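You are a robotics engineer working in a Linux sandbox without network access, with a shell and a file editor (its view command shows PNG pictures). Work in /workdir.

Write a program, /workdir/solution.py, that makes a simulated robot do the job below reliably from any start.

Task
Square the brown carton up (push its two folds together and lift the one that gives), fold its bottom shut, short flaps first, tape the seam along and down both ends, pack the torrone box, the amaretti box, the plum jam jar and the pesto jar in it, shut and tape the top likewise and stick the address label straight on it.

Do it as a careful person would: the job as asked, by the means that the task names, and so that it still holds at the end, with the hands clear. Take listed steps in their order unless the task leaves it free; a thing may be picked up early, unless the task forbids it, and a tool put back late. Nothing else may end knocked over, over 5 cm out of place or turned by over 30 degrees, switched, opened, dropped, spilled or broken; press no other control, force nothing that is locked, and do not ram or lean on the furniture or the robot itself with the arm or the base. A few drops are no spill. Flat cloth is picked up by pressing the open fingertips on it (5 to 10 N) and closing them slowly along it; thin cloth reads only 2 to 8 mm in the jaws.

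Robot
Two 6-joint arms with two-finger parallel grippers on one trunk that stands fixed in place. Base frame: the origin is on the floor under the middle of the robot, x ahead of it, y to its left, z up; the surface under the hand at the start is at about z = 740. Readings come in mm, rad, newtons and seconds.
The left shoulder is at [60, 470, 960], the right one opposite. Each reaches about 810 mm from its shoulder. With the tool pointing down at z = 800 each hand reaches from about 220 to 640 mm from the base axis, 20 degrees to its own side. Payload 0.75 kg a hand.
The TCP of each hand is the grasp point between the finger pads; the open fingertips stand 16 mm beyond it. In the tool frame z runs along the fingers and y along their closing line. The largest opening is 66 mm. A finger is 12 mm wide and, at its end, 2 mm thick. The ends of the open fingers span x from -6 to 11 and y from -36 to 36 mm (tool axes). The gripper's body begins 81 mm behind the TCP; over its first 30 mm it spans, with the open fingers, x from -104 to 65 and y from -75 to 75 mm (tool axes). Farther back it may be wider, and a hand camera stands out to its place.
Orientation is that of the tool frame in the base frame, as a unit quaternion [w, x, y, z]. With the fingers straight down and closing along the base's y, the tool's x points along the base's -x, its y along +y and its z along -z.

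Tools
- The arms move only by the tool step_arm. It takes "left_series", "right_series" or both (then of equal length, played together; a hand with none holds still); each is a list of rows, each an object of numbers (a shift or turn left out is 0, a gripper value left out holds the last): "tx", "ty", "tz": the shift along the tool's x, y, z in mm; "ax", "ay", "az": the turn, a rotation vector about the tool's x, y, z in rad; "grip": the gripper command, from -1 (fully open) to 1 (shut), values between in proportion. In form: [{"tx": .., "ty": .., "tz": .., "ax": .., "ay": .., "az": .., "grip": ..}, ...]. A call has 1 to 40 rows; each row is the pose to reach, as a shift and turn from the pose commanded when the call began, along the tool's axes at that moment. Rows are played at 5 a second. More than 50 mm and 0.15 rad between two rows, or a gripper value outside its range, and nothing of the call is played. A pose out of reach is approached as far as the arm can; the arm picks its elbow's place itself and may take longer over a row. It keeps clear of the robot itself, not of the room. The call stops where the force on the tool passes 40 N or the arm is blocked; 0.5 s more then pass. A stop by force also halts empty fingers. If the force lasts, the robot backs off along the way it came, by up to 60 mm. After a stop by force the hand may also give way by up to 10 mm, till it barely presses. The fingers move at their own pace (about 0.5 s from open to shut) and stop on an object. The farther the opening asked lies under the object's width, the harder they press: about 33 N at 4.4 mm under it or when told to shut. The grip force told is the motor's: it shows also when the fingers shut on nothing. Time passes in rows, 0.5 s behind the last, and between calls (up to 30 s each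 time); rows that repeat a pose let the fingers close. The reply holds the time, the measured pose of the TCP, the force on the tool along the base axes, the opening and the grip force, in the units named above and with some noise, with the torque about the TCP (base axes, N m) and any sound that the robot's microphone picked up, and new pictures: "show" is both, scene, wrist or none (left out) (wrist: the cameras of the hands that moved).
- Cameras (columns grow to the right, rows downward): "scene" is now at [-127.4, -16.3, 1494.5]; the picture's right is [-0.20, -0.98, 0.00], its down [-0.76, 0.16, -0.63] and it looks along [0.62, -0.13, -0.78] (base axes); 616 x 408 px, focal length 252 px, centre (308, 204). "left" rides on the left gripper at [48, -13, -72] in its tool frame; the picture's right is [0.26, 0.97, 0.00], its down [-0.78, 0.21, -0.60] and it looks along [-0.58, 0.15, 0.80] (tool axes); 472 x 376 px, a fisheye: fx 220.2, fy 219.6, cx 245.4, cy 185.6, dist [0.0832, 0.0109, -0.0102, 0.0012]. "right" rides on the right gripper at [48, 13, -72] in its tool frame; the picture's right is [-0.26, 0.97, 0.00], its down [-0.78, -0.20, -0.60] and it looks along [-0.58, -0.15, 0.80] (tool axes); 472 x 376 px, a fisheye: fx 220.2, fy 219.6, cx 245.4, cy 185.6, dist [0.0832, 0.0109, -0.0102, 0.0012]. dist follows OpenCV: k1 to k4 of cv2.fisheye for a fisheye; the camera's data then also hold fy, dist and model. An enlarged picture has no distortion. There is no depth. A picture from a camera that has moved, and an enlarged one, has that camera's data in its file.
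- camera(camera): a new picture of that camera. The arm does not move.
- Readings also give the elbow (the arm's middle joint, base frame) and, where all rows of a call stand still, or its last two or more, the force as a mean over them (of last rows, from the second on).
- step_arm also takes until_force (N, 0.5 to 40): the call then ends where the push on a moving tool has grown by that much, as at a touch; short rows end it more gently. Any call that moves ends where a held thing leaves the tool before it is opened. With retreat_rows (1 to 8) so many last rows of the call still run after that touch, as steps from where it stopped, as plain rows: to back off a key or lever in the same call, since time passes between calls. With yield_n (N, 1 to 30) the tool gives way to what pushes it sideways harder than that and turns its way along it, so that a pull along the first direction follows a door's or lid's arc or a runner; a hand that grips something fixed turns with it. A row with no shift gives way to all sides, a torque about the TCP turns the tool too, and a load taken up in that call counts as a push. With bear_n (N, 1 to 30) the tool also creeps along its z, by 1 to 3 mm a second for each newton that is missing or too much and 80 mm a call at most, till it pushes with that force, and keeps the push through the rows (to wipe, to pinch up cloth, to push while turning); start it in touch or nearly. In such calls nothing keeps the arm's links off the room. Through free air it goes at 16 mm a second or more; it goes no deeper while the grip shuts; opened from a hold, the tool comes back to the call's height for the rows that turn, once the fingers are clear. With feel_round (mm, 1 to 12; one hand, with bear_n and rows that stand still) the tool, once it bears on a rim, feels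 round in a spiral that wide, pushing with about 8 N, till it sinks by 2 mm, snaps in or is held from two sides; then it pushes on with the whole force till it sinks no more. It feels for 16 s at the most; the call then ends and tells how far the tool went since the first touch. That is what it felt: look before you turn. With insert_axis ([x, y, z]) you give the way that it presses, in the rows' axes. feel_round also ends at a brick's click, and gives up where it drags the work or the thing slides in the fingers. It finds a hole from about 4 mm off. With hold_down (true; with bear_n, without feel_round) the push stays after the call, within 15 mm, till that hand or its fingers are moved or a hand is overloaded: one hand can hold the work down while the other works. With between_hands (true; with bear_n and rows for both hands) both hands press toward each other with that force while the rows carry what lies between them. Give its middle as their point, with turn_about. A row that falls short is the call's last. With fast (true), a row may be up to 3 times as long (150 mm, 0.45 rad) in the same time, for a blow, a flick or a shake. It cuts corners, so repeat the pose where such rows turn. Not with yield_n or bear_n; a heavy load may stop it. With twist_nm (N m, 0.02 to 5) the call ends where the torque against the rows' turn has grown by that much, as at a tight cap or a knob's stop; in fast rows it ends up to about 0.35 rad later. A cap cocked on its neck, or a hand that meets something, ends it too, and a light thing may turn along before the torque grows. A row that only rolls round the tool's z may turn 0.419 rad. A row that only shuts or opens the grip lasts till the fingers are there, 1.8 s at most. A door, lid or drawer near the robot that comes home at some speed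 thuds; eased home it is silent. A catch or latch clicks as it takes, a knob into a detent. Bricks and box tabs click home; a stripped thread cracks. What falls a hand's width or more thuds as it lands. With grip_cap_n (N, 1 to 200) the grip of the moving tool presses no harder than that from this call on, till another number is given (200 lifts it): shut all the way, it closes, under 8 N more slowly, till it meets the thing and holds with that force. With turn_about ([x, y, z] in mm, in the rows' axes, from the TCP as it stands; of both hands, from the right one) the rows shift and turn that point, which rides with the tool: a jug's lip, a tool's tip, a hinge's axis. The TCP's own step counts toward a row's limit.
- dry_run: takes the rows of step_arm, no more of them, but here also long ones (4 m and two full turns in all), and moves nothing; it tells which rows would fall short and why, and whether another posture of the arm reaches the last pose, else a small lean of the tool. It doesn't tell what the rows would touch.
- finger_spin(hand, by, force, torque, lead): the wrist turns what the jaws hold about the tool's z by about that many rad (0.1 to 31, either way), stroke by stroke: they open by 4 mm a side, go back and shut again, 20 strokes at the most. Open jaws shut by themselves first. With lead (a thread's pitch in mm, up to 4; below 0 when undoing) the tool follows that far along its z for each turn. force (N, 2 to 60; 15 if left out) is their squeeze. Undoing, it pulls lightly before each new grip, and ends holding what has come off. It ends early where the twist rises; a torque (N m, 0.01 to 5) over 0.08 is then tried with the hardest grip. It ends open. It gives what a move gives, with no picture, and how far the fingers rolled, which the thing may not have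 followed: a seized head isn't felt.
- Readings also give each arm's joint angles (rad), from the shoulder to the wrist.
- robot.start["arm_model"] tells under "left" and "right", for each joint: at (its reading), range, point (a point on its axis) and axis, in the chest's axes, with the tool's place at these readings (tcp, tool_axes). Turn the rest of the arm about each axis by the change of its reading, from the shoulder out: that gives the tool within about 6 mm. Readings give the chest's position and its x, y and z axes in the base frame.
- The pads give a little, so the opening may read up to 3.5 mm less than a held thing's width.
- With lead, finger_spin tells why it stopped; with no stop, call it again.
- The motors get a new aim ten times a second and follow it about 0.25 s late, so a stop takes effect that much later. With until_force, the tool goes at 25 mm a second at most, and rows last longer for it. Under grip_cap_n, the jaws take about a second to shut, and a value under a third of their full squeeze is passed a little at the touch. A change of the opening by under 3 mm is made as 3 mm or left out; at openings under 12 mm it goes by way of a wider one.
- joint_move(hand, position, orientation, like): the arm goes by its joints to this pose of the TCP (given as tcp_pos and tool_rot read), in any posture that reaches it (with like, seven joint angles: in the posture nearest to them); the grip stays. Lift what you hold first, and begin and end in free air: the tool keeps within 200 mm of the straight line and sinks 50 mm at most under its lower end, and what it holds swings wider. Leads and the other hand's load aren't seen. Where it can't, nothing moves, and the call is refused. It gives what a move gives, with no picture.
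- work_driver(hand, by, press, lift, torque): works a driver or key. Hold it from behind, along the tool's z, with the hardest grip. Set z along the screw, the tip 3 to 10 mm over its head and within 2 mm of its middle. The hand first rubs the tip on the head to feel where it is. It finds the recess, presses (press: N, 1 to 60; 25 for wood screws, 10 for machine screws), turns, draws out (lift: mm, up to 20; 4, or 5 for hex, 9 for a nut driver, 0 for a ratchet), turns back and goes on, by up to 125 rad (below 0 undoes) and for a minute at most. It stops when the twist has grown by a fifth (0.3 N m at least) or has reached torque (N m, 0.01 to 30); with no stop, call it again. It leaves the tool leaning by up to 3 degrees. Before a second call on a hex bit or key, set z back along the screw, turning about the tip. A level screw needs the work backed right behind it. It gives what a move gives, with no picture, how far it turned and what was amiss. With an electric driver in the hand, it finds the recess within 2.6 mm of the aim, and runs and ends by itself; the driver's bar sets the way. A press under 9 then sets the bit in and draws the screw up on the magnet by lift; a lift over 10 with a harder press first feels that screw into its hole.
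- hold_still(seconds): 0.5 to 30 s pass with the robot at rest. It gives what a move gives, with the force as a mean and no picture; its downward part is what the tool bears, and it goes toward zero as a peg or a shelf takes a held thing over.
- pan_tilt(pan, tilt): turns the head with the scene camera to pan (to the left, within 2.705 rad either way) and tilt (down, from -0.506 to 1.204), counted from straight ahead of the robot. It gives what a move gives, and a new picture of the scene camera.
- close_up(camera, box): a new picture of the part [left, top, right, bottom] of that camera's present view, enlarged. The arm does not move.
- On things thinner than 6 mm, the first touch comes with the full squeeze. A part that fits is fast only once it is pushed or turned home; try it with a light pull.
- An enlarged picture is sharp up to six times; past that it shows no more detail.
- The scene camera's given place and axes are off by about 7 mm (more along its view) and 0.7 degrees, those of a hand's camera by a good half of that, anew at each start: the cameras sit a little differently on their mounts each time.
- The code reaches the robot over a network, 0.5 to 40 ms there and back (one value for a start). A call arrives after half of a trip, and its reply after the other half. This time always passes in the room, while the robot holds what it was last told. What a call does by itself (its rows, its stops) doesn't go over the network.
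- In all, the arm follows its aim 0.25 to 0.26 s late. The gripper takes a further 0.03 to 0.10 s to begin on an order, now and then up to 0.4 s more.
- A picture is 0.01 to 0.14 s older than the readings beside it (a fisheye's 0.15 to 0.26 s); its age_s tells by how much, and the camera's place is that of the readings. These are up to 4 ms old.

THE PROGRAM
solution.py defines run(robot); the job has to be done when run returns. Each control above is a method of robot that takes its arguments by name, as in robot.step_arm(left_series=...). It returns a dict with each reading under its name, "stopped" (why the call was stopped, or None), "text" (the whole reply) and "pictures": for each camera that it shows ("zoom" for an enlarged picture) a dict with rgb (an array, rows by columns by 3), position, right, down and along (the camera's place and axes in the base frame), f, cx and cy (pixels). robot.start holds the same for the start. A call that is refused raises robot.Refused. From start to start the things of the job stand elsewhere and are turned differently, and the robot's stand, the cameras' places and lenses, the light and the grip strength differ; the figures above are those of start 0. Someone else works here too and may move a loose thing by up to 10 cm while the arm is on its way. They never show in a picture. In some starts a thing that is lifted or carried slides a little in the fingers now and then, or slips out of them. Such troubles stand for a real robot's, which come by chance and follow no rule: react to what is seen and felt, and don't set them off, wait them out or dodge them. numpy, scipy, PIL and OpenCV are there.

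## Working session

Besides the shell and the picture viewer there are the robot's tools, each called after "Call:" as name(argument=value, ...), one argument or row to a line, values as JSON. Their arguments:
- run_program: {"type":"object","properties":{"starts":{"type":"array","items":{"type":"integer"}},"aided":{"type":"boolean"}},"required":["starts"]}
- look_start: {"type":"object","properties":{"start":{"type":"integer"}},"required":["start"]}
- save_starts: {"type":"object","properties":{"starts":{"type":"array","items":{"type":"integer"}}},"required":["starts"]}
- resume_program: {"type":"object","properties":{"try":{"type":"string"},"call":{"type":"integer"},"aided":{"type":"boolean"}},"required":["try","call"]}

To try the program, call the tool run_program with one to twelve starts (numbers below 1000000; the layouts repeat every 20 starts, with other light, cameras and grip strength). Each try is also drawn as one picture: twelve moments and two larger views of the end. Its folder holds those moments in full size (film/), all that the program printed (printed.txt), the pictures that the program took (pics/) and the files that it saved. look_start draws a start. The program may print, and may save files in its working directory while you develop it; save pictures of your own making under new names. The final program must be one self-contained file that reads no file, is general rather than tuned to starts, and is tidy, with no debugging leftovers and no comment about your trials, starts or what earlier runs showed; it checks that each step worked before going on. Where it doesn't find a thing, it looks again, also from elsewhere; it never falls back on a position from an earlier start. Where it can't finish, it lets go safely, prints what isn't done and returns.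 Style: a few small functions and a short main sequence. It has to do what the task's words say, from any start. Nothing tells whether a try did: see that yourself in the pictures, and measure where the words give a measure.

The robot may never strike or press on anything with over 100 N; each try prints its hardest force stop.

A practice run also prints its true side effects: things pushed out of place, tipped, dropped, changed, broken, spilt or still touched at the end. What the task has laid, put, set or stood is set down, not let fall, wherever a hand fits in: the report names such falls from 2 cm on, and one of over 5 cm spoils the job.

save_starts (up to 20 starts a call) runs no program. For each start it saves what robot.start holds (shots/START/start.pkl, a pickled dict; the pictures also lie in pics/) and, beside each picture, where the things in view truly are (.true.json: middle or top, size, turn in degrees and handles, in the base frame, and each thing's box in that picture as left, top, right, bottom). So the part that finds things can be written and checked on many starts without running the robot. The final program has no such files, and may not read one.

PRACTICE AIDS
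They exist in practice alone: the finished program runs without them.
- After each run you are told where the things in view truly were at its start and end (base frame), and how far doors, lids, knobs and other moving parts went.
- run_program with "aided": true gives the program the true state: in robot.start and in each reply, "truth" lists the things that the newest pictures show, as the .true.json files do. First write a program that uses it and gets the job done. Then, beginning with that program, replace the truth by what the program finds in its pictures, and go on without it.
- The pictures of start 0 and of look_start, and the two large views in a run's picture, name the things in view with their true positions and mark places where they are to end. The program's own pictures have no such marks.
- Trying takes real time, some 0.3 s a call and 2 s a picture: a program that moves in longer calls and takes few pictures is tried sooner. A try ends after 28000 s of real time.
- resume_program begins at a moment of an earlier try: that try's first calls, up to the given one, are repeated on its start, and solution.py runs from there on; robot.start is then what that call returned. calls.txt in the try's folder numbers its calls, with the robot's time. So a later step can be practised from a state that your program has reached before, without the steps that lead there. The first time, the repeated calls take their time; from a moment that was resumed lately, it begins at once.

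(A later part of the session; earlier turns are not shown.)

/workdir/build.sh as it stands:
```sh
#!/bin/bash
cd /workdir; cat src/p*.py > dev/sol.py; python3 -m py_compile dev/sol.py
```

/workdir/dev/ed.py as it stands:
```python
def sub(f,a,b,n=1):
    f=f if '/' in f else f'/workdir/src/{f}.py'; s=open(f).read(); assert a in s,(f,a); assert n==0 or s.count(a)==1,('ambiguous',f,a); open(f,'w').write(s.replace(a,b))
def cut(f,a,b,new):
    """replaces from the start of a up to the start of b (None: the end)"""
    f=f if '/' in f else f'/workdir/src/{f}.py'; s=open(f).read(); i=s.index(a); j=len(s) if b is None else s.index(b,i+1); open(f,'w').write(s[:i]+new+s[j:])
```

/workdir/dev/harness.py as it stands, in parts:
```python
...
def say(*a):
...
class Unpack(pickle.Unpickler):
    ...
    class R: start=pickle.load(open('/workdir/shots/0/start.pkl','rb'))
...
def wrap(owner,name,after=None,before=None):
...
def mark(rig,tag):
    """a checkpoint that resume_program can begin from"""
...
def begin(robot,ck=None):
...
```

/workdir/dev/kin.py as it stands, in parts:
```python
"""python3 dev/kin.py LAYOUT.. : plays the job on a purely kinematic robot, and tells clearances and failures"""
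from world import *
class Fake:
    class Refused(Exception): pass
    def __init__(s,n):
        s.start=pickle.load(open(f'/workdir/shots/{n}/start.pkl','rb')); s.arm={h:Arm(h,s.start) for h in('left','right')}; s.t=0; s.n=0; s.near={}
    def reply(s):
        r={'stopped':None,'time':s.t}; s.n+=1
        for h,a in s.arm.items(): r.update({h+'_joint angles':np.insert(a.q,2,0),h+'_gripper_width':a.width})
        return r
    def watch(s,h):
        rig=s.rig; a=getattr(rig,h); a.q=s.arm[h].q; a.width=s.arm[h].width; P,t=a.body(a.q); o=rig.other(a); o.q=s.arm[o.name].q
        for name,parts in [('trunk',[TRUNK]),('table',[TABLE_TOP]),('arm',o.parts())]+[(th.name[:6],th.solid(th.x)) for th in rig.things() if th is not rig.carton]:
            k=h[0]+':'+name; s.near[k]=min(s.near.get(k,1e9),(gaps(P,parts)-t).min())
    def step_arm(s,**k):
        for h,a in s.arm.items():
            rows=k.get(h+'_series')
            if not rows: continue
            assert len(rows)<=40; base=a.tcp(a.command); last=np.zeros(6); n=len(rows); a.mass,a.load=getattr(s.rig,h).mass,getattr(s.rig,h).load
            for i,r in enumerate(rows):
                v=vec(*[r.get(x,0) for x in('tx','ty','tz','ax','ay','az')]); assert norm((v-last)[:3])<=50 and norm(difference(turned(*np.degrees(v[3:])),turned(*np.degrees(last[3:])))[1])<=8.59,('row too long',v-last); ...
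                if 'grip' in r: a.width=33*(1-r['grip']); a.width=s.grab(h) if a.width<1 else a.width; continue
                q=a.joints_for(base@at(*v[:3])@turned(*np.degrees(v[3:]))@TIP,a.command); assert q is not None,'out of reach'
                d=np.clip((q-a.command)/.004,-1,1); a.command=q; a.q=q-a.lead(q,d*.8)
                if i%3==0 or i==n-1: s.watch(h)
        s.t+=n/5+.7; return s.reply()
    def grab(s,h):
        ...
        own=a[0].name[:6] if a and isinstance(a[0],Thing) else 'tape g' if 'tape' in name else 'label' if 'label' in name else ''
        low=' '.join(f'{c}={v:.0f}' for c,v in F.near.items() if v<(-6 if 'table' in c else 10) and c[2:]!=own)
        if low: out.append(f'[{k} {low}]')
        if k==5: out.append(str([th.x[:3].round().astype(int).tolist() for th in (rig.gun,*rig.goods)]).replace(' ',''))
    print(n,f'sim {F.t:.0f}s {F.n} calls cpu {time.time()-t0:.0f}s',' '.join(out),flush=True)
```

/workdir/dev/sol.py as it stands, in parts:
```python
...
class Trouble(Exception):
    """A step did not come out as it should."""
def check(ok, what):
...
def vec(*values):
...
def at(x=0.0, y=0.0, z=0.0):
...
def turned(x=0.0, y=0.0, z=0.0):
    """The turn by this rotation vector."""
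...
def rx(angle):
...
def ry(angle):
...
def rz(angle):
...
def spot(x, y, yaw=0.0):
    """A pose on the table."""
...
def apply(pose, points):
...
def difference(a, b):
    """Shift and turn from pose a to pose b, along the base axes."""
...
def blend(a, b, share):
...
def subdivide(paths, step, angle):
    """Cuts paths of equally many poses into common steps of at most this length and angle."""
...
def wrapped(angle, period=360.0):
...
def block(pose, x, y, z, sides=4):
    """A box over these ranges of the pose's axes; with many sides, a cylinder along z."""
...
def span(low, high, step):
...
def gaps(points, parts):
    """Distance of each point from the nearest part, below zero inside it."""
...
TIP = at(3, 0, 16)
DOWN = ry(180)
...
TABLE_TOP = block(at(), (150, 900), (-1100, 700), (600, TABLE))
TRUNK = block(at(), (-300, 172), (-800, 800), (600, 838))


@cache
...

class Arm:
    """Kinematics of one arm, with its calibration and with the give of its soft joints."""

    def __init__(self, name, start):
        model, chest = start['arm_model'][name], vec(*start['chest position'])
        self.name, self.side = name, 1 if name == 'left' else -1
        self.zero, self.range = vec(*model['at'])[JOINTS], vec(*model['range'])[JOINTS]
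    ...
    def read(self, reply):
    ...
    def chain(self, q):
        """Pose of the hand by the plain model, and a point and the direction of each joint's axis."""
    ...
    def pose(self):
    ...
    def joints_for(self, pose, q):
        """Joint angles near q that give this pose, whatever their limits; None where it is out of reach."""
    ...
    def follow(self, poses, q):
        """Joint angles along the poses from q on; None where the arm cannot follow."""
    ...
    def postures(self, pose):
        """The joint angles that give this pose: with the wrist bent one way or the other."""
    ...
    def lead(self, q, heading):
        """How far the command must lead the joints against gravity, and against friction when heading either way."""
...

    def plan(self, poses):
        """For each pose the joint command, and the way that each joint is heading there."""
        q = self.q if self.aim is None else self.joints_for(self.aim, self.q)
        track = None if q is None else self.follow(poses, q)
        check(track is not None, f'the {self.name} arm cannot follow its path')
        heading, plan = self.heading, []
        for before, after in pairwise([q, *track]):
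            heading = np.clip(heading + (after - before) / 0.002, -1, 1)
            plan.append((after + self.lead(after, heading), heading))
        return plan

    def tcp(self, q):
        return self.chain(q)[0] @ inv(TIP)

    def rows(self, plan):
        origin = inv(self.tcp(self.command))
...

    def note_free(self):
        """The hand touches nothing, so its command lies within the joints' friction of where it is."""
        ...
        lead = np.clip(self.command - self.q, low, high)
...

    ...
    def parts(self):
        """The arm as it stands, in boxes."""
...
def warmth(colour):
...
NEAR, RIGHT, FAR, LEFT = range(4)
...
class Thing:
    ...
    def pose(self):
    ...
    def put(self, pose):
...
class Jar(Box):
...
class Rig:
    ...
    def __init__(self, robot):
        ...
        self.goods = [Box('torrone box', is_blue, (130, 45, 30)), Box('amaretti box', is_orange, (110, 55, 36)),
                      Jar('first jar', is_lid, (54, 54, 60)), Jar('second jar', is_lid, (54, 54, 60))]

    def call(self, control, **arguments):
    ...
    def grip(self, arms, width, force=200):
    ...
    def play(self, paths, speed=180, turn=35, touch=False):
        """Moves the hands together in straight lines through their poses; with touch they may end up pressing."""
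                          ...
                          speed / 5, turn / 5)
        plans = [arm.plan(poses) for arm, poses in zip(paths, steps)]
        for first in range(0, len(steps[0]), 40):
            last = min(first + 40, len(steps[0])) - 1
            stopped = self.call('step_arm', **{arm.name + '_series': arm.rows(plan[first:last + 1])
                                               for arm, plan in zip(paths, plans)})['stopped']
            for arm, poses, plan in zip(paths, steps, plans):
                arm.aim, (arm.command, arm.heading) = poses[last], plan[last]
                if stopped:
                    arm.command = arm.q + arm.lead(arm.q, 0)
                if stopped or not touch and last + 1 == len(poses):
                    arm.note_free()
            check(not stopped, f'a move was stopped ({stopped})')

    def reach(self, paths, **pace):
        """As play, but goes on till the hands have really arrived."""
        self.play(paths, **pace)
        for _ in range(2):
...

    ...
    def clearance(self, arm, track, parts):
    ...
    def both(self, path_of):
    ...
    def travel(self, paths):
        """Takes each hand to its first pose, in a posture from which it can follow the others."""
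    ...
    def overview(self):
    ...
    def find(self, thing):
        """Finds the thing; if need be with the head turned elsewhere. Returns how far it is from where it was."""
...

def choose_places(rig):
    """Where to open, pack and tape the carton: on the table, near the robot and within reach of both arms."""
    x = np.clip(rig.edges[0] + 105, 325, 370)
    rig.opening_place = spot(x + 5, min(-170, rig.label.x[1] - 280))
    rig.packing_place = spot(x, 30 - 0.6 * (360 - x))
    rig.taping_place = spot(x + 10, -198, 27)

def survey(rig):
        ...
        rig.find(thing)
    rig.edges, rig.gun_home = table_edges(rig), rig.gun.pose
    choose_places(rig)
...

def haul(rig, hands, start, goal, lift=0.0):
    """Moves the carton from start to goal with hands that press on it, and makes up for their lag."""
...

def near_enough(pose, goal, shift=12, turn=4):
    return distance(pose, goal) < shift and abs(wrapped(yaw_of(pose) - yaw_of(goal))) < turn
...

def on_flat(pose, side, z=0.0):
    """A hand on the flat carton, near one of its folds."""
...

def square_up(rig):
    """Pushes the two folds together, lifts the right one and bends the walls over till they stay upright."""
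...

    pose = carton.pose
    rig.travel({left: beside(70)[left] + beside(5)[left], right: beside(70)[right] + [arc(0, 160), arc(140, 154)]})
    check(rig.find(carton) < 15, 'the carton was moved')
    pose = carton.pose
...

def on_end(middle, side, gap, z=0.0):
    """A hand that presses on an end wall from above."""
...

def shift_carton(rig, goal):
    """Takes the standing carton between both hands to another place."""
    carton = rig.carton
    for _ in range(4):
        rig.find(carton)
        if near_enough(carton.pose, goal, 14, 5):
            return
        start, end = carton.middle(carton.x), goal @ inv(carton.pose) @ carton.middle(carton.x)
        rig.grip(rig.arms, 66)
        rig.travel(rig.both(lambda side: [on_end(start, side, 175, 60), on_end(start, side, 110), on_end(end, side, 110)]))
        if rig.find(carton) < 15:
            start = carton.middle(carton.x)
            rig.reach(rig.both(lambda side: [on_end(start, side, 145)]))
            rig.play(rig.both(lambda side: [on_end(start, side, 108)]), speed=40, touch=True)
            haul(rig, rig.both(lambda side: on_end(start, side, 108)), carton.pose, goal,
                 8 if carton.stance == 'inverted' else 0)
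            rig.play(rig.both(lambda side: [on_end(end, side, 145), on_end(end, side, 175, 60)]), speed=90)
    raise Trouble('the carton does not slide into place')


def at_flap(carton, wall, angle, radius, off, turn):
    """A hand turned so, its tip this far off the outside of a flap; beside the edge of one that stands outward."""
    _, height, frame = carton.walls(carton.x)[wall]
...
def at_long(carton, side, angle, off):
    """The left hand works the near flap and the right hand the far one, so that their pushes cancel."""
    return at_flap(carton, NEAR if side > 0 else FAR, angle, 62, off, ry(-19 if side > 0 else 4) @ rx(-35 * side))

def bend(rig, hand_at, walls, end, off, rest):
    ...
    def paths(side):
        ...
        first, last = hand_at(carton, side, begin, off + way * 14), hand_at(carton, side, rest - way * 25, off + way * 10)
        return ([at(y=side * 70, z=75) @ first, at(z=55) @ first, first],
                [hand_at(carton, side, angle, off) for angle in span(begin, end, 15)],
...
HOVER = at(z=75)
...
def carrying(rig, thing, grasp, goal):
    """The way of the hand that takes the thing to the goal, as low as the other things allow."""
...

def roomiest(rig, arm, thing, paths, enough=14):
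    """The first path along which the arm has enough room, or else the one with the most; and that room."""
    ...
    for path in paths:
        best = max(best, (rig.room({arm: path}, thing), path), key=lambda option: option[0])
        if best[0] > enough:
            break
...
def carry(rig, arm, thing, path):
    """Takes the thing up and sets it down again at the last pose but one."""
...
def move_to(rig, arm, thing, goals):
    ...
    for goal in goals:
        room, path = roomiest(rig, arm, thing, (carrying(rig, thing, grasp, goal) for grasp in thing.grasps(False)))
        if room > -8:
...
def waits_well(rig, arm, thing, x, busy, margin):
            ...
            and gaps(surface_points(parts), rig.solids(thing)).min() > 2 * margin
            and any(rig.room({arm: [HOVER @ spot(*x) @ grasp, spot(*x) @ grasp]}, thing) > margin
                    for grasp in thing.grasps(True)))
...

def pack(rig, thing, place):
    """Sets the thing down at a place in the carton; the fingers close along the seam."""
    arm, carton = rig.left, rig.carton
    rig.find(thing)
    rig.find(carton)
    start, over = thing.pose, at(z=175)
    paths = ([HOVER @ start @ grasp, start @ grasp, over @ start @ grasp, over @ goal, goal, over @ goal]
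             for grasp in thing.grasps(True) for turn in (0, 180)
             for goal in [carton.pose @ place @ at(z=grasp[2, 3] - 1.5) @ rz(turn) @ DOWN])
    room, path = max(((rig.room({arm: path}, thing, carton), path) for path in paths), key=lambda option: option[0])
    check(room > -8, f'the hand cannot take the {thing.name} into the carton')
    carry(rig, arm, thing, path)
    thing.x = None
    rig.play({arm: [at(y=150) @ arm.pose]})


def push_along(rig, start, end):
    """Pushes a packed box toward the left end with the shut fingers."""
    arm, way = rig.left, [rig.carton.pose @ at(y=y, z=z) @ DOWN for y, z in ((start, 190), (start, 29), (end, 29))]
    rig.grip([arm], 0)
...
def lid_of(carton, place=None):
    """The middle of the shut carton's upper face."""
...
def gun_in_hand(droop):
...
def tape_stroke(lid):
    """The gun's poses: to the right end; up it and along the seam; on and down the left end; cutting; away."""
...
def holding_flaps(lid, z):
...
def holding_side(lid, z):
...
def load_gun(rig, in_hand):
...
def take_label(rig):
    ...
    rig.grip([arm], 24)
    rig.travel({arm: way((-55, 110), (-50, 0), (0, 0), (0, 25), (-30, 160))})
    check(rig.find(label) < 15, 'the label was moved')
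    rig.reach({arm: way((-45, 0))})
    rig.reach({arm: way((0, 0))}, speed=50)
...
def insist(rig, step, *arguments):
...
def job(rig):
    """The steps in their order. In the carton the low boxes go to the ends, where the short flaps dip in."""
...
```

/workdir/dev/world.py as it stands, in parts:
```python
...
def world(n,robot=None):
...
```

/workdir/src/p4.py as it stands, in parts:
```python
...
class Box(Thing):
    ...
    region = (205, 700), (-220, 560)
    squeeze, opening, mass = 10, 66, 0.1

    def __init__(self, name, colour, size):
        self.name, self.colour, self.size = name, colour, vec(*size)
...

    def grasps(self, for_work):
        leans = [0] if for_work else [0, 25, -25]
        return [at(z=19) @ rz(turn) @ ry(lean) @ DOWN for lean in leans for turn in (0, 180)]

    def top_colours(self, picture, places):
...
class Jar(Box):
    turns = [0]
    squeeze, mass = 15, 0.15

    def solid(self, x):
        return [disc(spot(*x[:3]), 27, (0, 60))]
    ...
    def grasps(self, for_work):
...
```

```bash
cd /workdir && python3 - <<'E'
import sys; sys.path[:0]=['dev']
from ed import *
sub('p7',"rx(-35 * side))","rx(-40 * side))")
sub('p7',"[at(y=side * 70, z=75) @ first, at(z=55) @ first, first]","[at(y=side * 70, z=65) @ first, at(y=side * 20, z=35) @ first, first]")
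sub('p6',"np.clip(rig.edges[0] + 105, 325, 370)","np.clip(rig.edges[0] + 95, 325, 355)")
sub('p6',"spot(x + 10, -198, 27)","spot(np.clip(rig.edges[0] + 120, 335, 380), -198, 27)")
sub('dev/kin.py',"('row too long',v-last)","('row too long',i,len(rows),v-last,a.command,getattr(s.rig,h).command)")
E
./build.sh; cd dev; (python3 kin.py 1 2 3 6 9 > /tmp/s1 2>&1 & python3 kin.py 11 12 16 18 19 > /tmp/s2 2>&1; wait); cat /tmp/s1 /tmp/s2 | sed 's/ [lr]:table=-[0-9]//g' | cut -c1-600
```

```text
1 sim 302s 157 calls cpu 3s [2] [[601,-459,10],[580,460,0],[487,275,-6],[445,460,0],[355,460,0]] FAIL 11 tape the bottom: ('row too long', 0, 2, array([-34.3,  -0.9, -39.4,   0. ,  -0. ,   0. ]), array([ 1.1,  0.7,  1.1, -0. ,  0.7,  0.1]), array([ 1.1,  0.7,  1.1, -0. ,  0.7,  0.1])) @tape_seam:1480 play:749 call:730
2 sim 344s 189 calls cpu 4s [2 l:amaret=9 l:first =8] [3 l:label=0] [4 l:second=9] [[490,-560,15],[580,400,0],[430,385,0],[580,310,0],[250,385,0]] FAIL 11 tape the bottom: ('row too long', 0, 2, array([-33.8,  -1. , -38.5,   0. ,  -0. ,   0. ]), array([ 1.2,  0.6,  1.2, -0.1,  0.6,  0.2]), array([ 1.2,  0.6,  1.2, -0.1,  0.6,  0.2])) @tape_seam:1480 play:749 call:730
3 sim 113s 89 calls cpu 1s [3 l:label=0] [4] [[520,-600,15],[580,400,0],[430,385,0],[580,310,0],[250,385,0]] FAIL 6 slide the flat carton clear: the left arm cannot reach its work @slide_flat:1047 travel:839 lenient:38
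6 sim 341s 190 calls cpu 3s [2 l:label=9 l:second=3] [[490,-540,15],[580,445,0],[430,445,0],[310,445,0],[580,355,0]] [6] FAIL 11 tape the bottom: ('row too long', 0, 2, array([-33.8,  -1. , -38.5,   0. ,  -0. ,   0. ]), array([ 1.2,  0.6,  1.2, -0.1,  0.6,  0.2]), array([ 1.2,  0.6,  1.2, -0.1,  0.6,  0.2])) @tape_seam:1480 play:749 call:730
9 sim 343s 190 calls cpu 3s [1] [3] [[490,-540,15],[580,460,0],[445,460,90],[355,460,0],[580,370,0]] FAIL 11 tape the bottom: ('row too long', 0, 2, array([-33.8,  -1. , -38.5,   0. ,  -0. ,   0. ]), array([ 1.2,  0.6,  1.2, -0.1,  0.6,  0.2]), array([ 1.2,  0.6,  1.2, -0.1,  0.6,  0.2])) @tape_seam:1480 play:749 call:730
11 sim 117s 92 calls cpu 1s [2] [4 l:trunk=9] [[490,-620,0],[580,325,0],[430,325,0],[580,235,0],[250,325,0]] FAIL 6 slide the flat carton clear: the left arm cannot reach its work @slide_flat:1047 travel:839 lenient:38
12 sim 336s 187 calls cpu 3s [1] [2] [[520,-580,15],[580,445,0],[430,430,0],[580,355,0],[265,430,0]] [6] FAIL 11 tape the bottom: ('row too long', 0, 2, array([-34.1,  -1. , -39.1,   0. ,  -0. ,   0. ]), array([ 1.2,  0.6,  1.1, -0.1,  0.7,  0.1]), array([ 1.2,  0.6,  1.1, -0.1,  0.7,  0.1])) @tape_seam:1480 play:749 call:730
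16 sim 339s 188 calls cpu 3s [1] [2 l:second=4] [3] [[460,-620,15],[580,400,0],[430,400,0],[580,310,0],[250,400,0]] [6] FAIL 11 tape the bottom: ('row too long', 0, 2, array([-33.8,  -1. , -38.5,   0. ,  -0. ,   0. ]), array([ 1.2,  0.6,  1.2, -0.1,  0.6,  0.2]), array([ 1.2,  0.6,  1.2, -0.1,  0.6,  0.2])) @tape_seam:1480 play:749 call:730
18 sim 317s 169 calls cpu 3s [3 l:label=8] [[550,-540,15],[580,460,0],[445,460,90],[355,460,0],[534,103,-3]] FAIL 11 tape the bottom: ('row too long', 0, 2, array([-34.2,  -1. , -39.3,   0. ,  -0. ,   0. ]), array([ 1.2,  0.7,  1.1, -0.1,  0.7,  0.1]), array([ 1.2,  0.7,  1.1, -0.1,  0.7,  0.1])) @tape_seam:1480 play:749 call:730
19 sim 112s 89 calls cpu 1s [3 l:label=-0] [[460,-580,15],[580,460,0],[430,445,0],[580,370,0],[310,445,0]] FAIL 6 slide the flat carton clear: the left arm cannot reach its work @slide_flat:1047 travel:839 lenient:38
```

```bash
cd /workdir && python3 - <<'E'
import sys; sys.path[:0]=['dev']
from ed import *
cut('p2',"    def plan(self","    def note_free",'''    def plan(self, poses):
        """The commands for the TCP that lead the hand through the poses, from its present command on."""
        q = self.q if self.aim is None else self.joints_for(self.aim, self.q)
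        track = None if q is None else self.follow(poses, q)
        check(track is not None, f'the {self.name} arm cannot follow its path')
        heading, commands = self.heading, [self.command]
        for before, after in pairwise([q, *track]):
            heading = np.clip(heading + (after - before) / 0.002, -1, 1)
            commands.append(after + self.lead(after, heading))
        return Plan([self.tcp(command) for command in commands], poses[-1], commands[-1], heading)

    def tcp(self, q):
        return self.chain(q)[0] @ inv(TIP)

''')
sub('p2',"TRUNK = block(at(), (-300, 172), (-800, 800), (600, 838))\n","TRUNK = block(at(), (-300, 172), (-800, 800), (600, 838))\nPlan = namedtuple('Plan', 'tcps aim command heading')\n")
sub('p2',"class Arm:",'''def rows_from(origin, poses):
    moves = (difference(at(), inv(origin) @ pose) for pose in poses)
    return [dict(zip(('tx', 'ty', 'tz', 'ax', 'ay', 'az'), np.r_[shift, np.radians(turn)].tolist()))
            for shift, turn in moves]


class Arm:''')
cut('p5',"        plans = [arm.plan","    def reach(",'''        plans = [arm.plan(poses) for arm, poses in zip(paths, steps)]
        tcps = [plan.tcps[:1] + rows for plan, rows in zip(plans, subdivide([plan.tcps for plan in plans], 48, 8))]
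        for first in range(0, len(tcps[0]) - 1, 40):
            stopped = self.call('step_arm', **{arm.name + '_series': rows_from(poses[first], poses[first + 1:first + 41])
                                               for arm, poses in zip(paths, tcps)})['stopped']
            if stopped:
                break
        for arm, plan in zip(paths, plans):
            arm.aim, arm.command, arm.heading = plan[1:]
            if stopped:
                arm.command = arm.q + arm.lead(arm.q, 0)
            if stopped or not touch:
                arm.note_free()
        check(not stopped, f'a move was stopped ({stopped})')

''')
cut('p7',"def haul","def near_enough",'''def haul(rig, hand_at, goal, lift=0.0):
    """Takes the carton to the goal with hands that press on it, and makes up for their lag."""
    way = [at(z=lift) @ blend(rig.carton.pose, goal, share) for share in span(0, 1, 0.25)]
    rig.play(rig.both(lambda side: [hand_at(place, side) for place in way]), speed=70, turn=20, touch=True)
    lag = at(*np.mean([(arm.aim - arm.pose)[:2, 3] for arm in rig.arms], 0))
    rig.play({arm: [lag @ arm.aim, at(z=-lift) @ arm.aim] for arm in rig.arms}, speed=50, touch=True)
    rig.carton.put(goal)


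''')
cut('p7',"def on_flat","def square_up",'''def on_flat(place, side, z=0.0):
    """A hand that presses on the flat carton near one of its folds."""
    return at(*apply(place, (0, 165 * side - 80, z + 7.5 - side))) @ rz(15 * side) @ rx(-35 * side) @ rz(-90 * side) @ DOWN


def slide_flat(rig):
    """Slides the flat carton to where there is room to open it."""
    carton, goal = rig.carton, rig.opening_place
    rig.grip(rig.arms, 0)
    for _ in range(4):
        rig.find(carton)
        if near_enough(carton.pose, goal):
            return
        rig.travel(rig.both(lambda side: [on_flat(carton.pose, side, 60), on_flat(carton.pose, side), on_flat(goal, side)]))
        if rig.find(carton) < 15:
            rig.reach(rig.both(lambda side: [on_flat(carton.pose, side, 16)]))
            rig.play(rig.both(lambda side: [on_flat(carton.pose, side)]), speed=30, touch=True)
            haul(rig, on_flat, goal)
            rig.play({arm: [at(z=5) @ arm.pose, at(y=70 * arm.side, z=60) @ arm.pose] for arm in rig.arms})
    raise Trouble('the flat carton does not slide into place')


''')
sub('p7',"    pose = carton.pose\n    rig.travel({left: beside","    pose = carton.pose\n    rig.grip(rig.arms, 56)\n    rig.travel({left: beside")
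cut('p7',"def on_end","def at_flap",'''def shift_carton(rig, goal):
    """Takes the standing carton between both hands to another place."""
    carton, inverted = rig.carton, rig.carton.stance == 'inverted'

    def on_end(place, side, gap=108, z=0.0):
        return place @ at(0, side * gap, z + (147 if inverted else 67)) @ rx(-40 * side) @ rz(-90 * side) @ DOWN

    for _ in range(4):
        rig.find(carton)
        if near_enough(carton.pose, goal, 14, 5):
            return
        rig.grip(rig.arms, 66)
        rig.travel(rig.both(lambda side: [on_end(carton.pose, side, 175, 60), on_end(carton.pose, side), on_end(goal, side)]))
        if rig.find(carton) < 15:
            rig.reach(rig.both(lambda side: [on_end(carton.pose, side, 145)]))
            rig.play(rig.both(lambda side: [on_end(carton.pose, side)]), speed=40, touch=True)
            haul(rig, on_end, goal, 8 if inverted else 0)
            rig.play(rig.both(lambda side: [on_end(goal, side, 145), on_end(goal, side, 175, 60)]), speed=90)
    raise Trouble('the carton does not slide into place')


''')
sub('dev/kin.py',",a.command,getattr(s.rig,h).command)",")")
E
./build.sh; cd dev; (python3 kin.py 1 2 3 6 9 > /tmp/s1 2>&1 & python3 kin.py 11 12 16 18 19 > /tmp/s2 2>&1; wait); cat /tmp/s1 /tmp/s2 | sed 's/ [lr]:table=-[0-9]//g; s/\[\[.*\]\]//; s/\[[0-9]*\] //g' | cut -c1-400
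```

```text
1 sim 404s 201 calls cpu 4s  [11 l:arm=-189 r:arm=-11] FAIL 13 spread the top flaps: the left arm cannot reach its work @spread_flaps:1221 bend:1195 travel:842 lenient:38
2 sim 448s 234 calls cpu 5s [2 l:amaret=9 l:first =8] [3 l:label=0] [4 l:second=9]  [11 l:arm=-129 r:arm=-1] FAIL 13 spread the top flaps: the left arm cannot reach its work @spread_flaps:1221 bend:1195 travel:842 lenient:38
3 sim 442s 232 calls cpu 4s [3 l:label=0]  [11 l:arm=-129 r:arm=-1] FAIL 13 spread the top flaps: the left arm cannot reach its work @spread_flaps:1221 bend:1195 travel:842 lenient:38
6 sim 445s 235 calls cpu 5s [2 l:label=9 l:second=3]  [11 l:arm=-129 r:arm=-1] FAIL 13 spread the top flaps: the left arm cannot reach its work @spread_flaps:1221 bend:1195 travel:842 lenient:38
9 sim 445s 234 calls cpu 4s  [11 l:arm=-129 r:arm=-1] FAIL 13 spread the top flaps: the left arm cannot reach its work @spread_flaps:1221 bend:1195 travel:842 lenient:38
11 sim 451s 237 calls cpu 5s [4 l:trunk=9]  [11 l:arm=-129 r:arm=-1] FAIL 13 spread the top flaps: the left arm cannot reach its work @spread_flaps:1221 bend:1195 travel:842 lenient:38
12 sim 439s 232 calls cpu 4s  [11 l:arm=-199 r:arm=-11] FAIL 13 spread the top flaps: the left arm cannot reach its work @spread_flaps:1221 bend:1195 travel:842 lenient:38
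16 sim 437s 230 calls cpu 4s [2 l:second=4]  [6 r:trunk=7] [11 l:arm=-129 r:arm=-1] FAIL 13 spread the top flaps: the left arm cannot reach its work @spread_flaps:1221 bend:1195 travel:842 lenient:38
18 sim 420s 214 calls cpu 5s [3 l:label=8]  [11 l:arm=-219 r:arm=-10] FAIL 13 spread the top flaps: the left arm cannot reach its work @spread_flaps:1221 bend:1195 travel:842 lenient:38
19 sim 440s 231 calls cpu 4s [3 l:label=-0]  [6 r:trunk=-9] [11 l:arm=-129 r:arm=-1] FAIL 13 spread the top flaps: the left arm cannot reach its work @spread_flaps:1221 bend:1195 travel:842 lenient:38
```

```bash
cd /workdir && python3 - <<'E'
import sys; sys.path[:0]=['dev']
from ed import *
sub('p7',"@ rz(15 * side) @ rx(-35 * side)","@ rz(15) @ rx(-35 * side)")
sub('dev/kin.py',"k=h[0]+':'+name; s.near[k]=min(s.near.get(k,1e9),(gaps(P,parts)-t).min())","k=h[0]+':'+name; s.near[k]=min(s.near.get(k,(1e9,0)),((gaps(P,parts)-t).min(),next(f.lineno for f in traceback.extract_stack()[::-1] if f.filename.endswith('sol.py') and f.lineno>LINE)))")
sub('dev/kin.py',"""f'{c}={v:.0f}' for c,v in F.near.items() if v<(-6 if 'table' in c else 10) and c[2:]!=own""","""f'{c}={v:.0f}@{l}' for c,(v,l) in F.near.items() if (-100<v<-10 if 'table' in c else v<8) and c[2:]!=own""")
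sub('dev/kin.py',"class Fake:","LINE=open('/workdir/dev/sol.py').read().split('def viewpoints')[0].count('\\n')\nclass Fake:")
sub('dev/kin.py',"if k==5: out","if k==5 and 'V' in os.environ: out")
E
./build.sh; cd dev; python3 kin.py 1 2; python3 - <<'E'
from world import *
rig=world(2); choose_places(rig); c=rig.carton; c.stance='upright'; c.x=vec(0,0,0,90,0,0,0,0); c.put(rig.packing_place); L=rig.left
for a in (5,-30,-60,-90,-112):
    p=at_long(c,1,a,-5); print(a,p[:3,3],apply(p,(0,0,-216)),[q.round(1).tolist() for q in L.postures(p)])
print(L.range.round(2).tolist())
E
```

```text
5 [253.6   9.  914.3] [ 199.8  147.8 1070.7] [[1.2, 0.2, 2.0, 0.2, 0.2, 0.9], [1.2, 0.2, 2.0, -3.0, -0.2, -2.3]]
-30 [216.6   9.  909.1] [ 162.7  147.8 1065.6] [[1.3, 0.1, 2.1, -0.2, 0.2, 1.3], [1.3, 0.1, 2.1, 2.9, -0.2, -1.8]]
-60 [192.1   9.  888.3] [ 138.2  147.8 1044.7] [[1.3, 0.2, 2.1, -0.8, 0.1, 2.0], [1.3, 0.2, 2.1, 2.4, -0.1, -1.2]]
-90 [181.2   9.  858. ] [ 127.4  147.8 1014.4] [[1.4, 0.2, 2.2, 1.4, -0.1, -0.2], [1.4, 0.2, 2.2, -1.7, 0.1, 2.9]]
-112 [183.9   9.  834.4] [130.  147.8 990.8] [[1.3, 0.3, 2.2, 0.8, -0.1, 0.4], [1.3, 0.3, 2.2, -2.3, 0.1, -2.8]]
[[-3.05, 3.05], [-1.82, 1.22], [0.03, 3.11], [-3.05, 3.05], [-1.83, 2.2], [-3.05, 3.05]]Traceback (most recent call last):
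  File "/workdir/dev/kin.py", line 42, in <module>
    F=Fake(n); rig=F.rig=world(n,F); rig.gun_home=rig.gun.pose; choose_places(rig); rig.rest(); t0=time.time(); out=[]
                                                                                    ~~~~~~~~^^
  File "/workdir/dev/sol.py", line 847, in rest
    self.travel_to(arm, REST)
    ~~~~~~~~~~~~~~^^^^^^^^^^^
  File "/workdir/dev/sol.py", line 836, in travel_to
    self.swing(arm, q)
    ~~~~~~~~~~^^^^^^^^
  File "/workdir/dev/sol.py", line 824, in swing
    stopped = self.call('joint_move', hand=arm.name, position=tcp[:3, 3].tolist(),
              ~~~~~~~~~^^^^^^^^^^^^^^^^^^^^^^^^^^^^^^^^^^^^^^^^^^^^^^^^^^^^^^^^^^^
                        orientation=np.roll(Rotation.from_matrix(tcp[:3, :3]).as_quat(), 1).tolist(),
                        ^^^^^^^^^^^^^^^^^^^^^^^^^^^^^^^^^^^^^^^^^^^^^^^^^^^^^^^^^^^^^^^^^^^^^^^^^^^^^
                        like=np.insert(command, 2, 0).tolist())['stopped']
                        ^^^^^^^^^^^^^^^^^^^^^^^^^^^^^^^^^^^^^^^
  File "/workdir/dev/sol.py", line 731, in call
    reply = getattr(self.robot, control)(**arguments)
  File "/workdir/dev/kin.py", line 34, in joint_move
    a=s.arm[hand]; a.command=vec(*like)[JOINTS]; a.q=a.command-a.lead(a.command,0); s.t+=2.5; s.watch(hand); return s.reply()
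                                                                                              ~~~~~~~^^^^^^
  File "/workdir/dev/kin.py", line 15, in watch
    k=h[0]+':'+name; s.near[k]=min(s.near.get(k,(1e9,0)),((gaps(P,parts)-t).min(),next(f.lineno for f in traceback.extract_stack()[::-1] if f.filename.endswith('sol.py') and f.lineno>LINE)))
                                                                                  ~~~~^^^^^^^^^^^^^^^^^^^^^^^^^^^^^^^^^^^^^^^^^^^^^^^^^^^^^^^^^^^^^^^^^^^^^^^^^^^^^^^^^^^^^^^^^^^^^^^^^^^^^^
StopIteration
```

```bash
cd /workdir && python3 - <<'E'
import sys; sys.path[:0]=['dev']
from ed import *
sub('p7',"""    return at_flap(carton, NEAR if side > 0 else FAR, angle, 62, off, ry(-19 if side > 0 else 4) @ rx(-40 * side))""","""    if side > 0:
        return at_flap(carton, NEAR, angle, 62, off, ry(-19) @ rx(-np.interp(angle, (-20, 50), (12, 35))))
    return at_flap(carton, FAR, angle, 62, off, ry(4) @ rx(40))""")
sub('dev/kin.py',"next(f.lineno for f in traceback.extract_stack()[::-1] if f.filename.endswith('sol.py') and f.lineno>LINE)","next((f.lineno for f in traceback.extract_stack()[::-1] if f.filename.endswith('sol.py') and f.lineno>LINE),0)")
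E
cat > kin.sh <<'E'
#!/bin/bash
cd /workdir; ./build.sh; cd dev; (python3 kin.py 1 2 3 6 9 > /tmp/s1 2>&1 & python3 kin.py 11 12 16 18 19 > /tmp/s2 2>&1; wait); cat /tmp/s1 /tmp/s2 | cut -c1-400
E
chmod +x kin.sh; ./build.sh; cd dev; python3 kin.py 1 2
```

```text
1 sim 472s 219 calls cpu 5s [11 l:arm=-18@1020 r:table=-69@1452 r:arm=-11@1020] FAIL 14 pack the torrone box: the hand cannot take the torrone box into the carton @pack:1354 lenient:39
2 sim 511s 247 calls cpu 6s [3 l:label=0@1281] [11 l:arm=-12@1020 r:table=-69@1452 r:arm=-1@1020] [13 l:trunk=5@1201] FAIL 14 pack the torrone box: the hand cannot take the torrone box into the carton @pack:1354 lenient:39
```

```bash
cd /workdir/dev; sed -n '1020p' sol.py; python3 - <<'E'
from world import *
rig=world(2); choose_places(rig); c=rig.carton; c.stance='upright'; c.x=vec(0,0,0,90,-58,-58,-58,-58); c.put(rig.packing_place); L=rig.left; R=rig.right
for p in (c.pose@at(0,-53,25),c.pose@at(0,-53,200),spot(580,400)@at(z=194),c.pose@at(38,9,220)):
    p=p@DOWN; print(p[:3,3],norm(apply(p,(0,0,-216))-L.points[1]),[q.round(1).tolist() for q in L.postures(p)])
c.stance='inverted'; c.x[4:]=90; c.put(rig.taping_place); lid=lid_of(c); hand=inv(gun_in_hand(36)); R.width=22; load_gun(rig,gun_in_hand(36))
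legs=tape_stroke(lid); P=subdivide([[legs[0][0],*sum(legs,[])]],30,8)[0]; tr=R.follow([p@hand for p in P],R.track([p@hand for p in P])[0])
for nm,h,w in (('flaps',holding_flaps(lid,0),66),('flaps35',holding_flaps(lid,35),66),('side',holding_side(lid,0),0),('side25',holding_side(lid,25),0)):
    L.q=L.track([h])[0]; L.width=w
    print(nm,[(round(apply(inv(lid),p[:3,3])[1]),round(rig.clearance(R,[q],L.parts()))) for p,q in list(zip(P,tr))[16::2]])
E
```

```text
    rig.play(rig.both(lambda side: [hand_at(place, side) for place in way]), speed=70, turn=20, touch=True)
[325. -44. 765.] 578.71204411175 [[1.1, 1.0, 0.8, 0.0, 1.3, 1.1]]
[325. -44. 940.] 610.6125039663043 []
[580. 400. 934.] 557.9175835192865 [[0.1, 0.6, 1.0, 0.0, 1.5, 0.1]]
[363.  18. 960.] 585.4533542478 [[1.0, 0.8, 0.7, 0.0, 1.7, 1.0]]
flaps [(-78, 135), (-36, 95), (11, 37), (63, -1), (102, -10), (118, -30), (120, -26), (117, -11), (116, -12), (117, -11), (119, -22), (142, -26), (164, -24), (164, -24)]
flaps35 [(-78, 141), (-36, 88), (11, 40), (63, -8), (102, -21), (118, -25), (120, -25), (117, -11), (116, 0), (117, 0), (119, -11), (142, -20), (164, -26), (164, -27)]
side [(-78, 145), (-36, 107), (11, 64), (63, 33), (102, 28), (118, 29), (120, 30), (117, 30), (116, 26), (117, 28), (119, 27), (142, 33), (164, 31), (164, 35)]
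side25 [(-78, 150), (-36, 108), (11, 67), (63, 34), (102, 27), (118, 29), (120, 26), (117, 25), (116, 30), (117, 37), (119, 34), (142, 35), (164, 36), (164, 31)]
```

```bash
cd /workdir && python3 - <<'E'
import sys; sys.path[:0]=['dev']
from ed import *
cut('p8',"def pack(","def push_along",'''def pack(rig, thing, place):
    """Sets the thing down at a place in the carton; the fingers close along the seam."""
    arm, carton = rig.left, rig.carton

    def path(grasp, turn):
        hand = at(z=grasp[2, 3]) @ rz(turn) @ DOWN
        start, entry, goal = thing.pose @ grasp, carton.pose @ at(y=90, z=172) @ hand, carton.pose @ place @ hand
        return [HOVER @ start, start, at(z=172) @ start, entry, at(z=118) @ goal, at(z=-1.5) @ goal, at(z=118) @ goal]

    rig.find(thing)
    rig.find(carton)
    room, way = roomiest(rig, arm, (path(*choice) for choice in product(thing.grasps(True), (0, 180))), thing, carton)
    check(room > -8, f'the hand cannot take the {thing.name} into the carton')
    carry(rig, arm, thing, way)
    thing.x = None
    rig.play({arm: [way[3], at(y=140) @ way[3]]})


''')
sub('p8',"def roomiest(rig, arm, thing, paths, enough=14):","def roomiest(rig, arm, paths, *spared):")
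sub('p8',"(rig.room({arm: path}, thing), path), key=lambda option: option[0])\n        if best[0] > enough:","(rig.room({arm: path}, *spared), path), key=lambda option: option[0])\n        if best[0] > 14:")
sub('p8',"roomiest(rig, arm, thing, (carrying(rig, thing, grasp, goal) for grasp in thing.grasps(False)))","roomiest(rig, arm, (carrying(rig, thing, grasp, goal) for grasp in thing.grasps(False)), thing)")
sub('p8',"((start, 190), (start, 29), (end, 29))","((start, 175), (start, 29), (end, 29))")
s=open('dev/kin.py').read()
a=s.index("        for h,a in s.arm.items():\n            rows=k.get"); b=s.index("        s.t+=n/5")
s=s[:a]+'''        R={h:k[h+'_series'] for h in s.arm if h+'_series' in k}; n=len(next(iter(R.values()))); assert n<=40 and all(len(r)==n for r in R.values())
        base={h:s.arm[h].tcp(s.arm[h].command) for h in R}; last={h:np.zeros(6) for h in R}
        for i in range(n):
            for h in R:
                a=s.arm[h]; r=R[h][i]; a.mass,a.load=getattr(s.rig,h).mass,getattr(s.rig,h).load; l=last[h]
                v=last[h]=vec(*[r.get(x,0) for x in('tx','ty','tz','ax','ay','az')]); assert norm((v-l)[:3])<=50 and norm(difference(turned(*np.degrees(v[3:])),turned(*np.degrees(l[3:])))[1])<=8.59,('row too long',v-l)
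                if 'grip' in r: a.width=33*(1-r['grip']); a.width=s.grab(h) if a.width<1 else a.width; continue
                q=a.joints_for(base[h]@at(*v[:3])@turned(*np.degrees(v[3:]))@TIP,a.command); assert q is not None,'out of reach'
                d=np.clip((q-a.command)/.004,-1,1); a.command=q; a.q=q-a.lead(q,d*.8)
            if i%3==0 or i==n-1: [s.watch(h) for h in R]
'''+s[b:]
s=s.replace("(-100<v<-10 if 'table' in c else v<8)","(v<-10 and 'tape' not in name if 'table' in c else v<8)")
open('dev/kin.py','w').write(s)
E
./kin.sh
```

```text
1 sim 859s 417 calls cpu 9s 
2 sim 913s 460 calls cpu 10s [3 l:label=0@1282] [13 l:trunk=5@1201] [22 l:trunk=4@1508]
3 sim 905s 459 calls cpu 10s [3 l:label=0@1281] [13 l:trunk=5@1201]
6 sim 914s 460 calls cpu 10s [2 l:second=3@1281] [13 l:trunk=5@1201]
9 sim 919s 466 calls cpu 10s [13 l:trunk=5@1201]
11 sim 919s 464 calls cpu 11s [13 l:trunk=5@1201] [22 l:trunk=-7@1508]
12 sim 905s 459 calls cpu 9s 
16 sim 907s 460 calls cpu 10s [2 l:second=4@1281] [13 l:trunk=5@1201]
18 sim 588s 296 calls cpu 8s [3 l:label=8@1281] FAIL 18 pack the pesto jar: the hand cannot take the second jar into the carton @pack:1356 lenient:39
19 sim 913s 461 calls cpu 10s [3 l:label=-0@1281] [13 l:trunk=5@1201] [22 l:trunk=-1@1508]
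```

```bash
cd /workdir && python3 - <<'E'
import sys; sys.path[:0]=['dev']
from ed import *
sub('p8',"rig.room({arm: [HOVER @ spot(*x) @ grasp, spot(*x) @ grasp]}, thing)","rig.room({arm: [at(z=175) @ spot(*x) @ grasp, spot(*x) @ grasp]}, thing)")
sub('p9',"way((-55, 110), (-50, 0), (0, 0), (0, 25), (-30, 160))","way((-32, 110), (-30, 0), (0, 0), (0, 25), (-30, 160))")
sub('p9',"way((-45, 0))","way((-30, 0))")
sub('p5',"Jar('first jar', is_lid, (54, 54, 60)), Jar('second jar', is_lid, (54, 54, 60))]","Jar('plum jam jar', is_lid, (54, 54, 60)), Jar('pesto jar', is_lid, (54, 54, 60))]")
sub('p6',"    rig.edges, rig.gun_home","    tell_jars_apart(rig)\n    rig.edges, rig.gun_home")
sub('p6',"def choose_places",'''def tell_jars_apart(rig):
    """The plum jam has a golden lid, the pesto a silver one."""
    picture, (plum, pesto) = rig.overview(), rig.goods[2:]
    warmer, colder = sorted((plum.x, pesto.x), key=lambda x: -np.median(warmth(plum.top_colours(picture, x[None, :2]))))
    plum.x, pesto.x = warmer, colder


def choose_places''')
E
cat >> dev/harness.py <<'E'
def true_of(th,T):
    """the true x of a thing as far as the truth list gives it"""
    from sol import vec,rz,apply,norm,wrapped
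    if isinstance(th,sol.Carton):
        if 'C' not in T: return None
        c,yaw=vec(*T['C']['centre']),T['C']['yaw']+90
        if th.stance=='lying': return np.r_[c[:2],yaw]
        yaw=wrapped(yaw-th.x[2],180)+th.x[2]; return min((np.r_[c[:2]+s*apply(rz(yaw),(81.7,0,0))[:2],yaw] for s in(1,-1)),key=lambda x:norm(x-th.x[:3]))
    if isinstance(th,sol.Gun):
        t=T.get('red tape gun'); return t and np.r_[apply(sol.at(*t['centre'])@rz(t['yaw']),(37.5,8.5,0))[:2],t['yaw']]
    if isinstance(th,sol.Label):
        t=T.get('address label'); return t and np.r_[t['centre'][:2],wrapped(t['yaw']+90-th.x[2],180)+th.x[2]]
    t=T.get(th.name)
    if isinstance(th,sol.Box) and t: return np.r_[t['centre'][:2],th.x[2] if isinstance(th,sol.Jar) else wrapped(t['yaw']-th.x[2],180)+th.x[2]]
def joints_of(T):
    ab=lambda n:''.join({'back':'k','bottom':'B'}.get(w,w[0]) for w in n.split()[1:-1])
    return ' '.join(f"{ab(n)}{t['now']:.0f}" for n,t in sorted(T.items()) if 'now' in t and abs(t['now'])>2.5)
def I(x): return '['+' '.join(f'{v:.0f}' for v in x)+']'
def watch(verbose=2):
    share=[0]; wrap(sol,'fit',lambda r,*a,**k:share.__setitem__(0,r[1]))
    def after(ok,rig,th,x,pic):
        L=rig.robot; T={k:L.T[k] for k in L.fresh}; t=true_of(th,T) if ok else None; e=None if t is None else th.x[:3]-t
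        if not ok or verbose>1 or isinstance(th,sol.Carton) and th.stance!='lying' and verbose or e is not None and np.abs(e).max()>3.5:
            say(f"   {L.n} {'hand' if pic.data.get('model')=='fisheye' else 'head'} {th.name[:7]} {'' if ok else 'MISS '}{share[0]:.2f}",I(th.x if ok else x),'' if e is None else 'err'+I(e),joints_of(T) if isinstance(th,sol.Carton) else '')
    wrap(sol.Rig,'measure',after)
    wrap(sol,'back_off',before=lambda rig:say('   RETRY',rig.robot.n,repr(sys.exc_info()[1])[8:100],' '.join(f'{f.name}:{f.lineno}' for f in traceback.extract_tb(sys.exc_info()[2])[1:-1])))
def drive(robot,first=0,last=99,ck=None,retry=False,verbose=2,setup=None):
    """runs the steps first..last of the job, from the checkpoint after step first-1 of run ck"""
    rig=begin(robot,ck and (ck,str(first-1))); watch(verbose); setup and setup(rig)
    for k,(name,step,*a) in list(enumerate(sol.job(rig)))[first:last+1]:
        try: sol.insist(rig,step,*a) if retry else step(rig,*a)
        except Exception as e:
            say(f'FAIL {k} {name}: {e!r} call {rig.robot.n} @'+' '.join(f'{f.name}:{f.lineno}' for f in traceback.extract_tb(e.__traceback__)[1:])); rig.overview(); break
        mark(rig,str(k))
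    return rig
E
sed -i 's#glob.glob(f./workdir/runs/{ck\[0\]}_\*/ck_{ck\[1\]}.pkl.)#glob.glob(f"/workdir/runs/{ck[0]}*/ck_{ck[1]}.pkl")#' dev/harness.py; grep -n "glob.glob" dev/harness.py
cat > solution.py <<'E'
import sys; sys.path.insert(0,'/workdir/dev')
from harness import *
def run(robot): drive(robot,0,10)
E
./kin.sh
```

```text
68:    if ck: d=load(glob.glob(f"/workdir/runs/{ck[0]}*/ck_{ck[1]}.pkl")[0],L); rig=d['rig']; L.n=d['n']
1 sim 859s 417 calls cpu 9s 
2 sim 913s 460 calls cpu 10s [3 l:label=0@1290] [13 l:trunk=5@1209]
3 sim 905s 459 calls cpu 9s [3 l:label=0@1289] [13 l:trunk=5@1209]
6 sim 913s 460 calls cpu 10s [2 l:pesto =3@1289] [13 l:trunk=5@1209]
9 sim 919s 466 calls cpu 9s [13 l:trunk=5@1209]
11 sim 920s 466 calls cpu 10s [13 l:trunk=5@1209] [22 l:trunk=-1@1516]
12 sim 904s 459 calls cpu 9s 
16 sim 907s 460 calls cpu 9s [2 l:pesto =4@1289] [13 l:trunk=5@1209]
18 sim 92s 71 calls cpu 19s [3 l:label=8@1289] FAIL 5 make room from the pesto jar: the pesto jar cannot be moved out of the way @set_aside:1349
19 sim 912s 461 calls cpu 9s [3 l:label=-0@1289] [13 l:trunk=5@1209]
```

```bash
cd /workdir && python3 - <<'E'
import sys; sys.path[:0]=['dev']
from ed import *
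sub('p4',"""        leans = [0] if for_work else [0, 25, -25]
        return [at(z=19) @ rz(turn) @ ry(lean) @ DOWN for lean in leans for turn in (0, 180)]""","""        return [at(z=self.grasp_height) @ rz(turn) @ ry(lean) @ DOWN
                for lean in ([0] if for_work else [0, 25, -25]) for turn in self.grasp_turns]""")
sub('p4',"    squeeze, opening, mass = 10, 66, 0.1\n","    squeeze, opening, mass = 10, 66, 0.1\n    grasp_height, grasp_turns = 19, (0, 180)\n")
sub('p4',"    squeeze, mass = 15, 0.15\n","    squeeze, mass = 15, 0.15\n    grasp_height, grasp_turns = 41, span(0, 330, 30)\n")
sub('p4',"""

    def grasps(self, for_work):
        return [at(z=41) @ rz(turn) @ DOWN for turn in span(0, 330, 30)]""","")
E
./build.sh; cd dev; python3 kin.py 18
```

```text
18 sim 916s 464 calls cpu 9s [3 l:label=8@1288]
```

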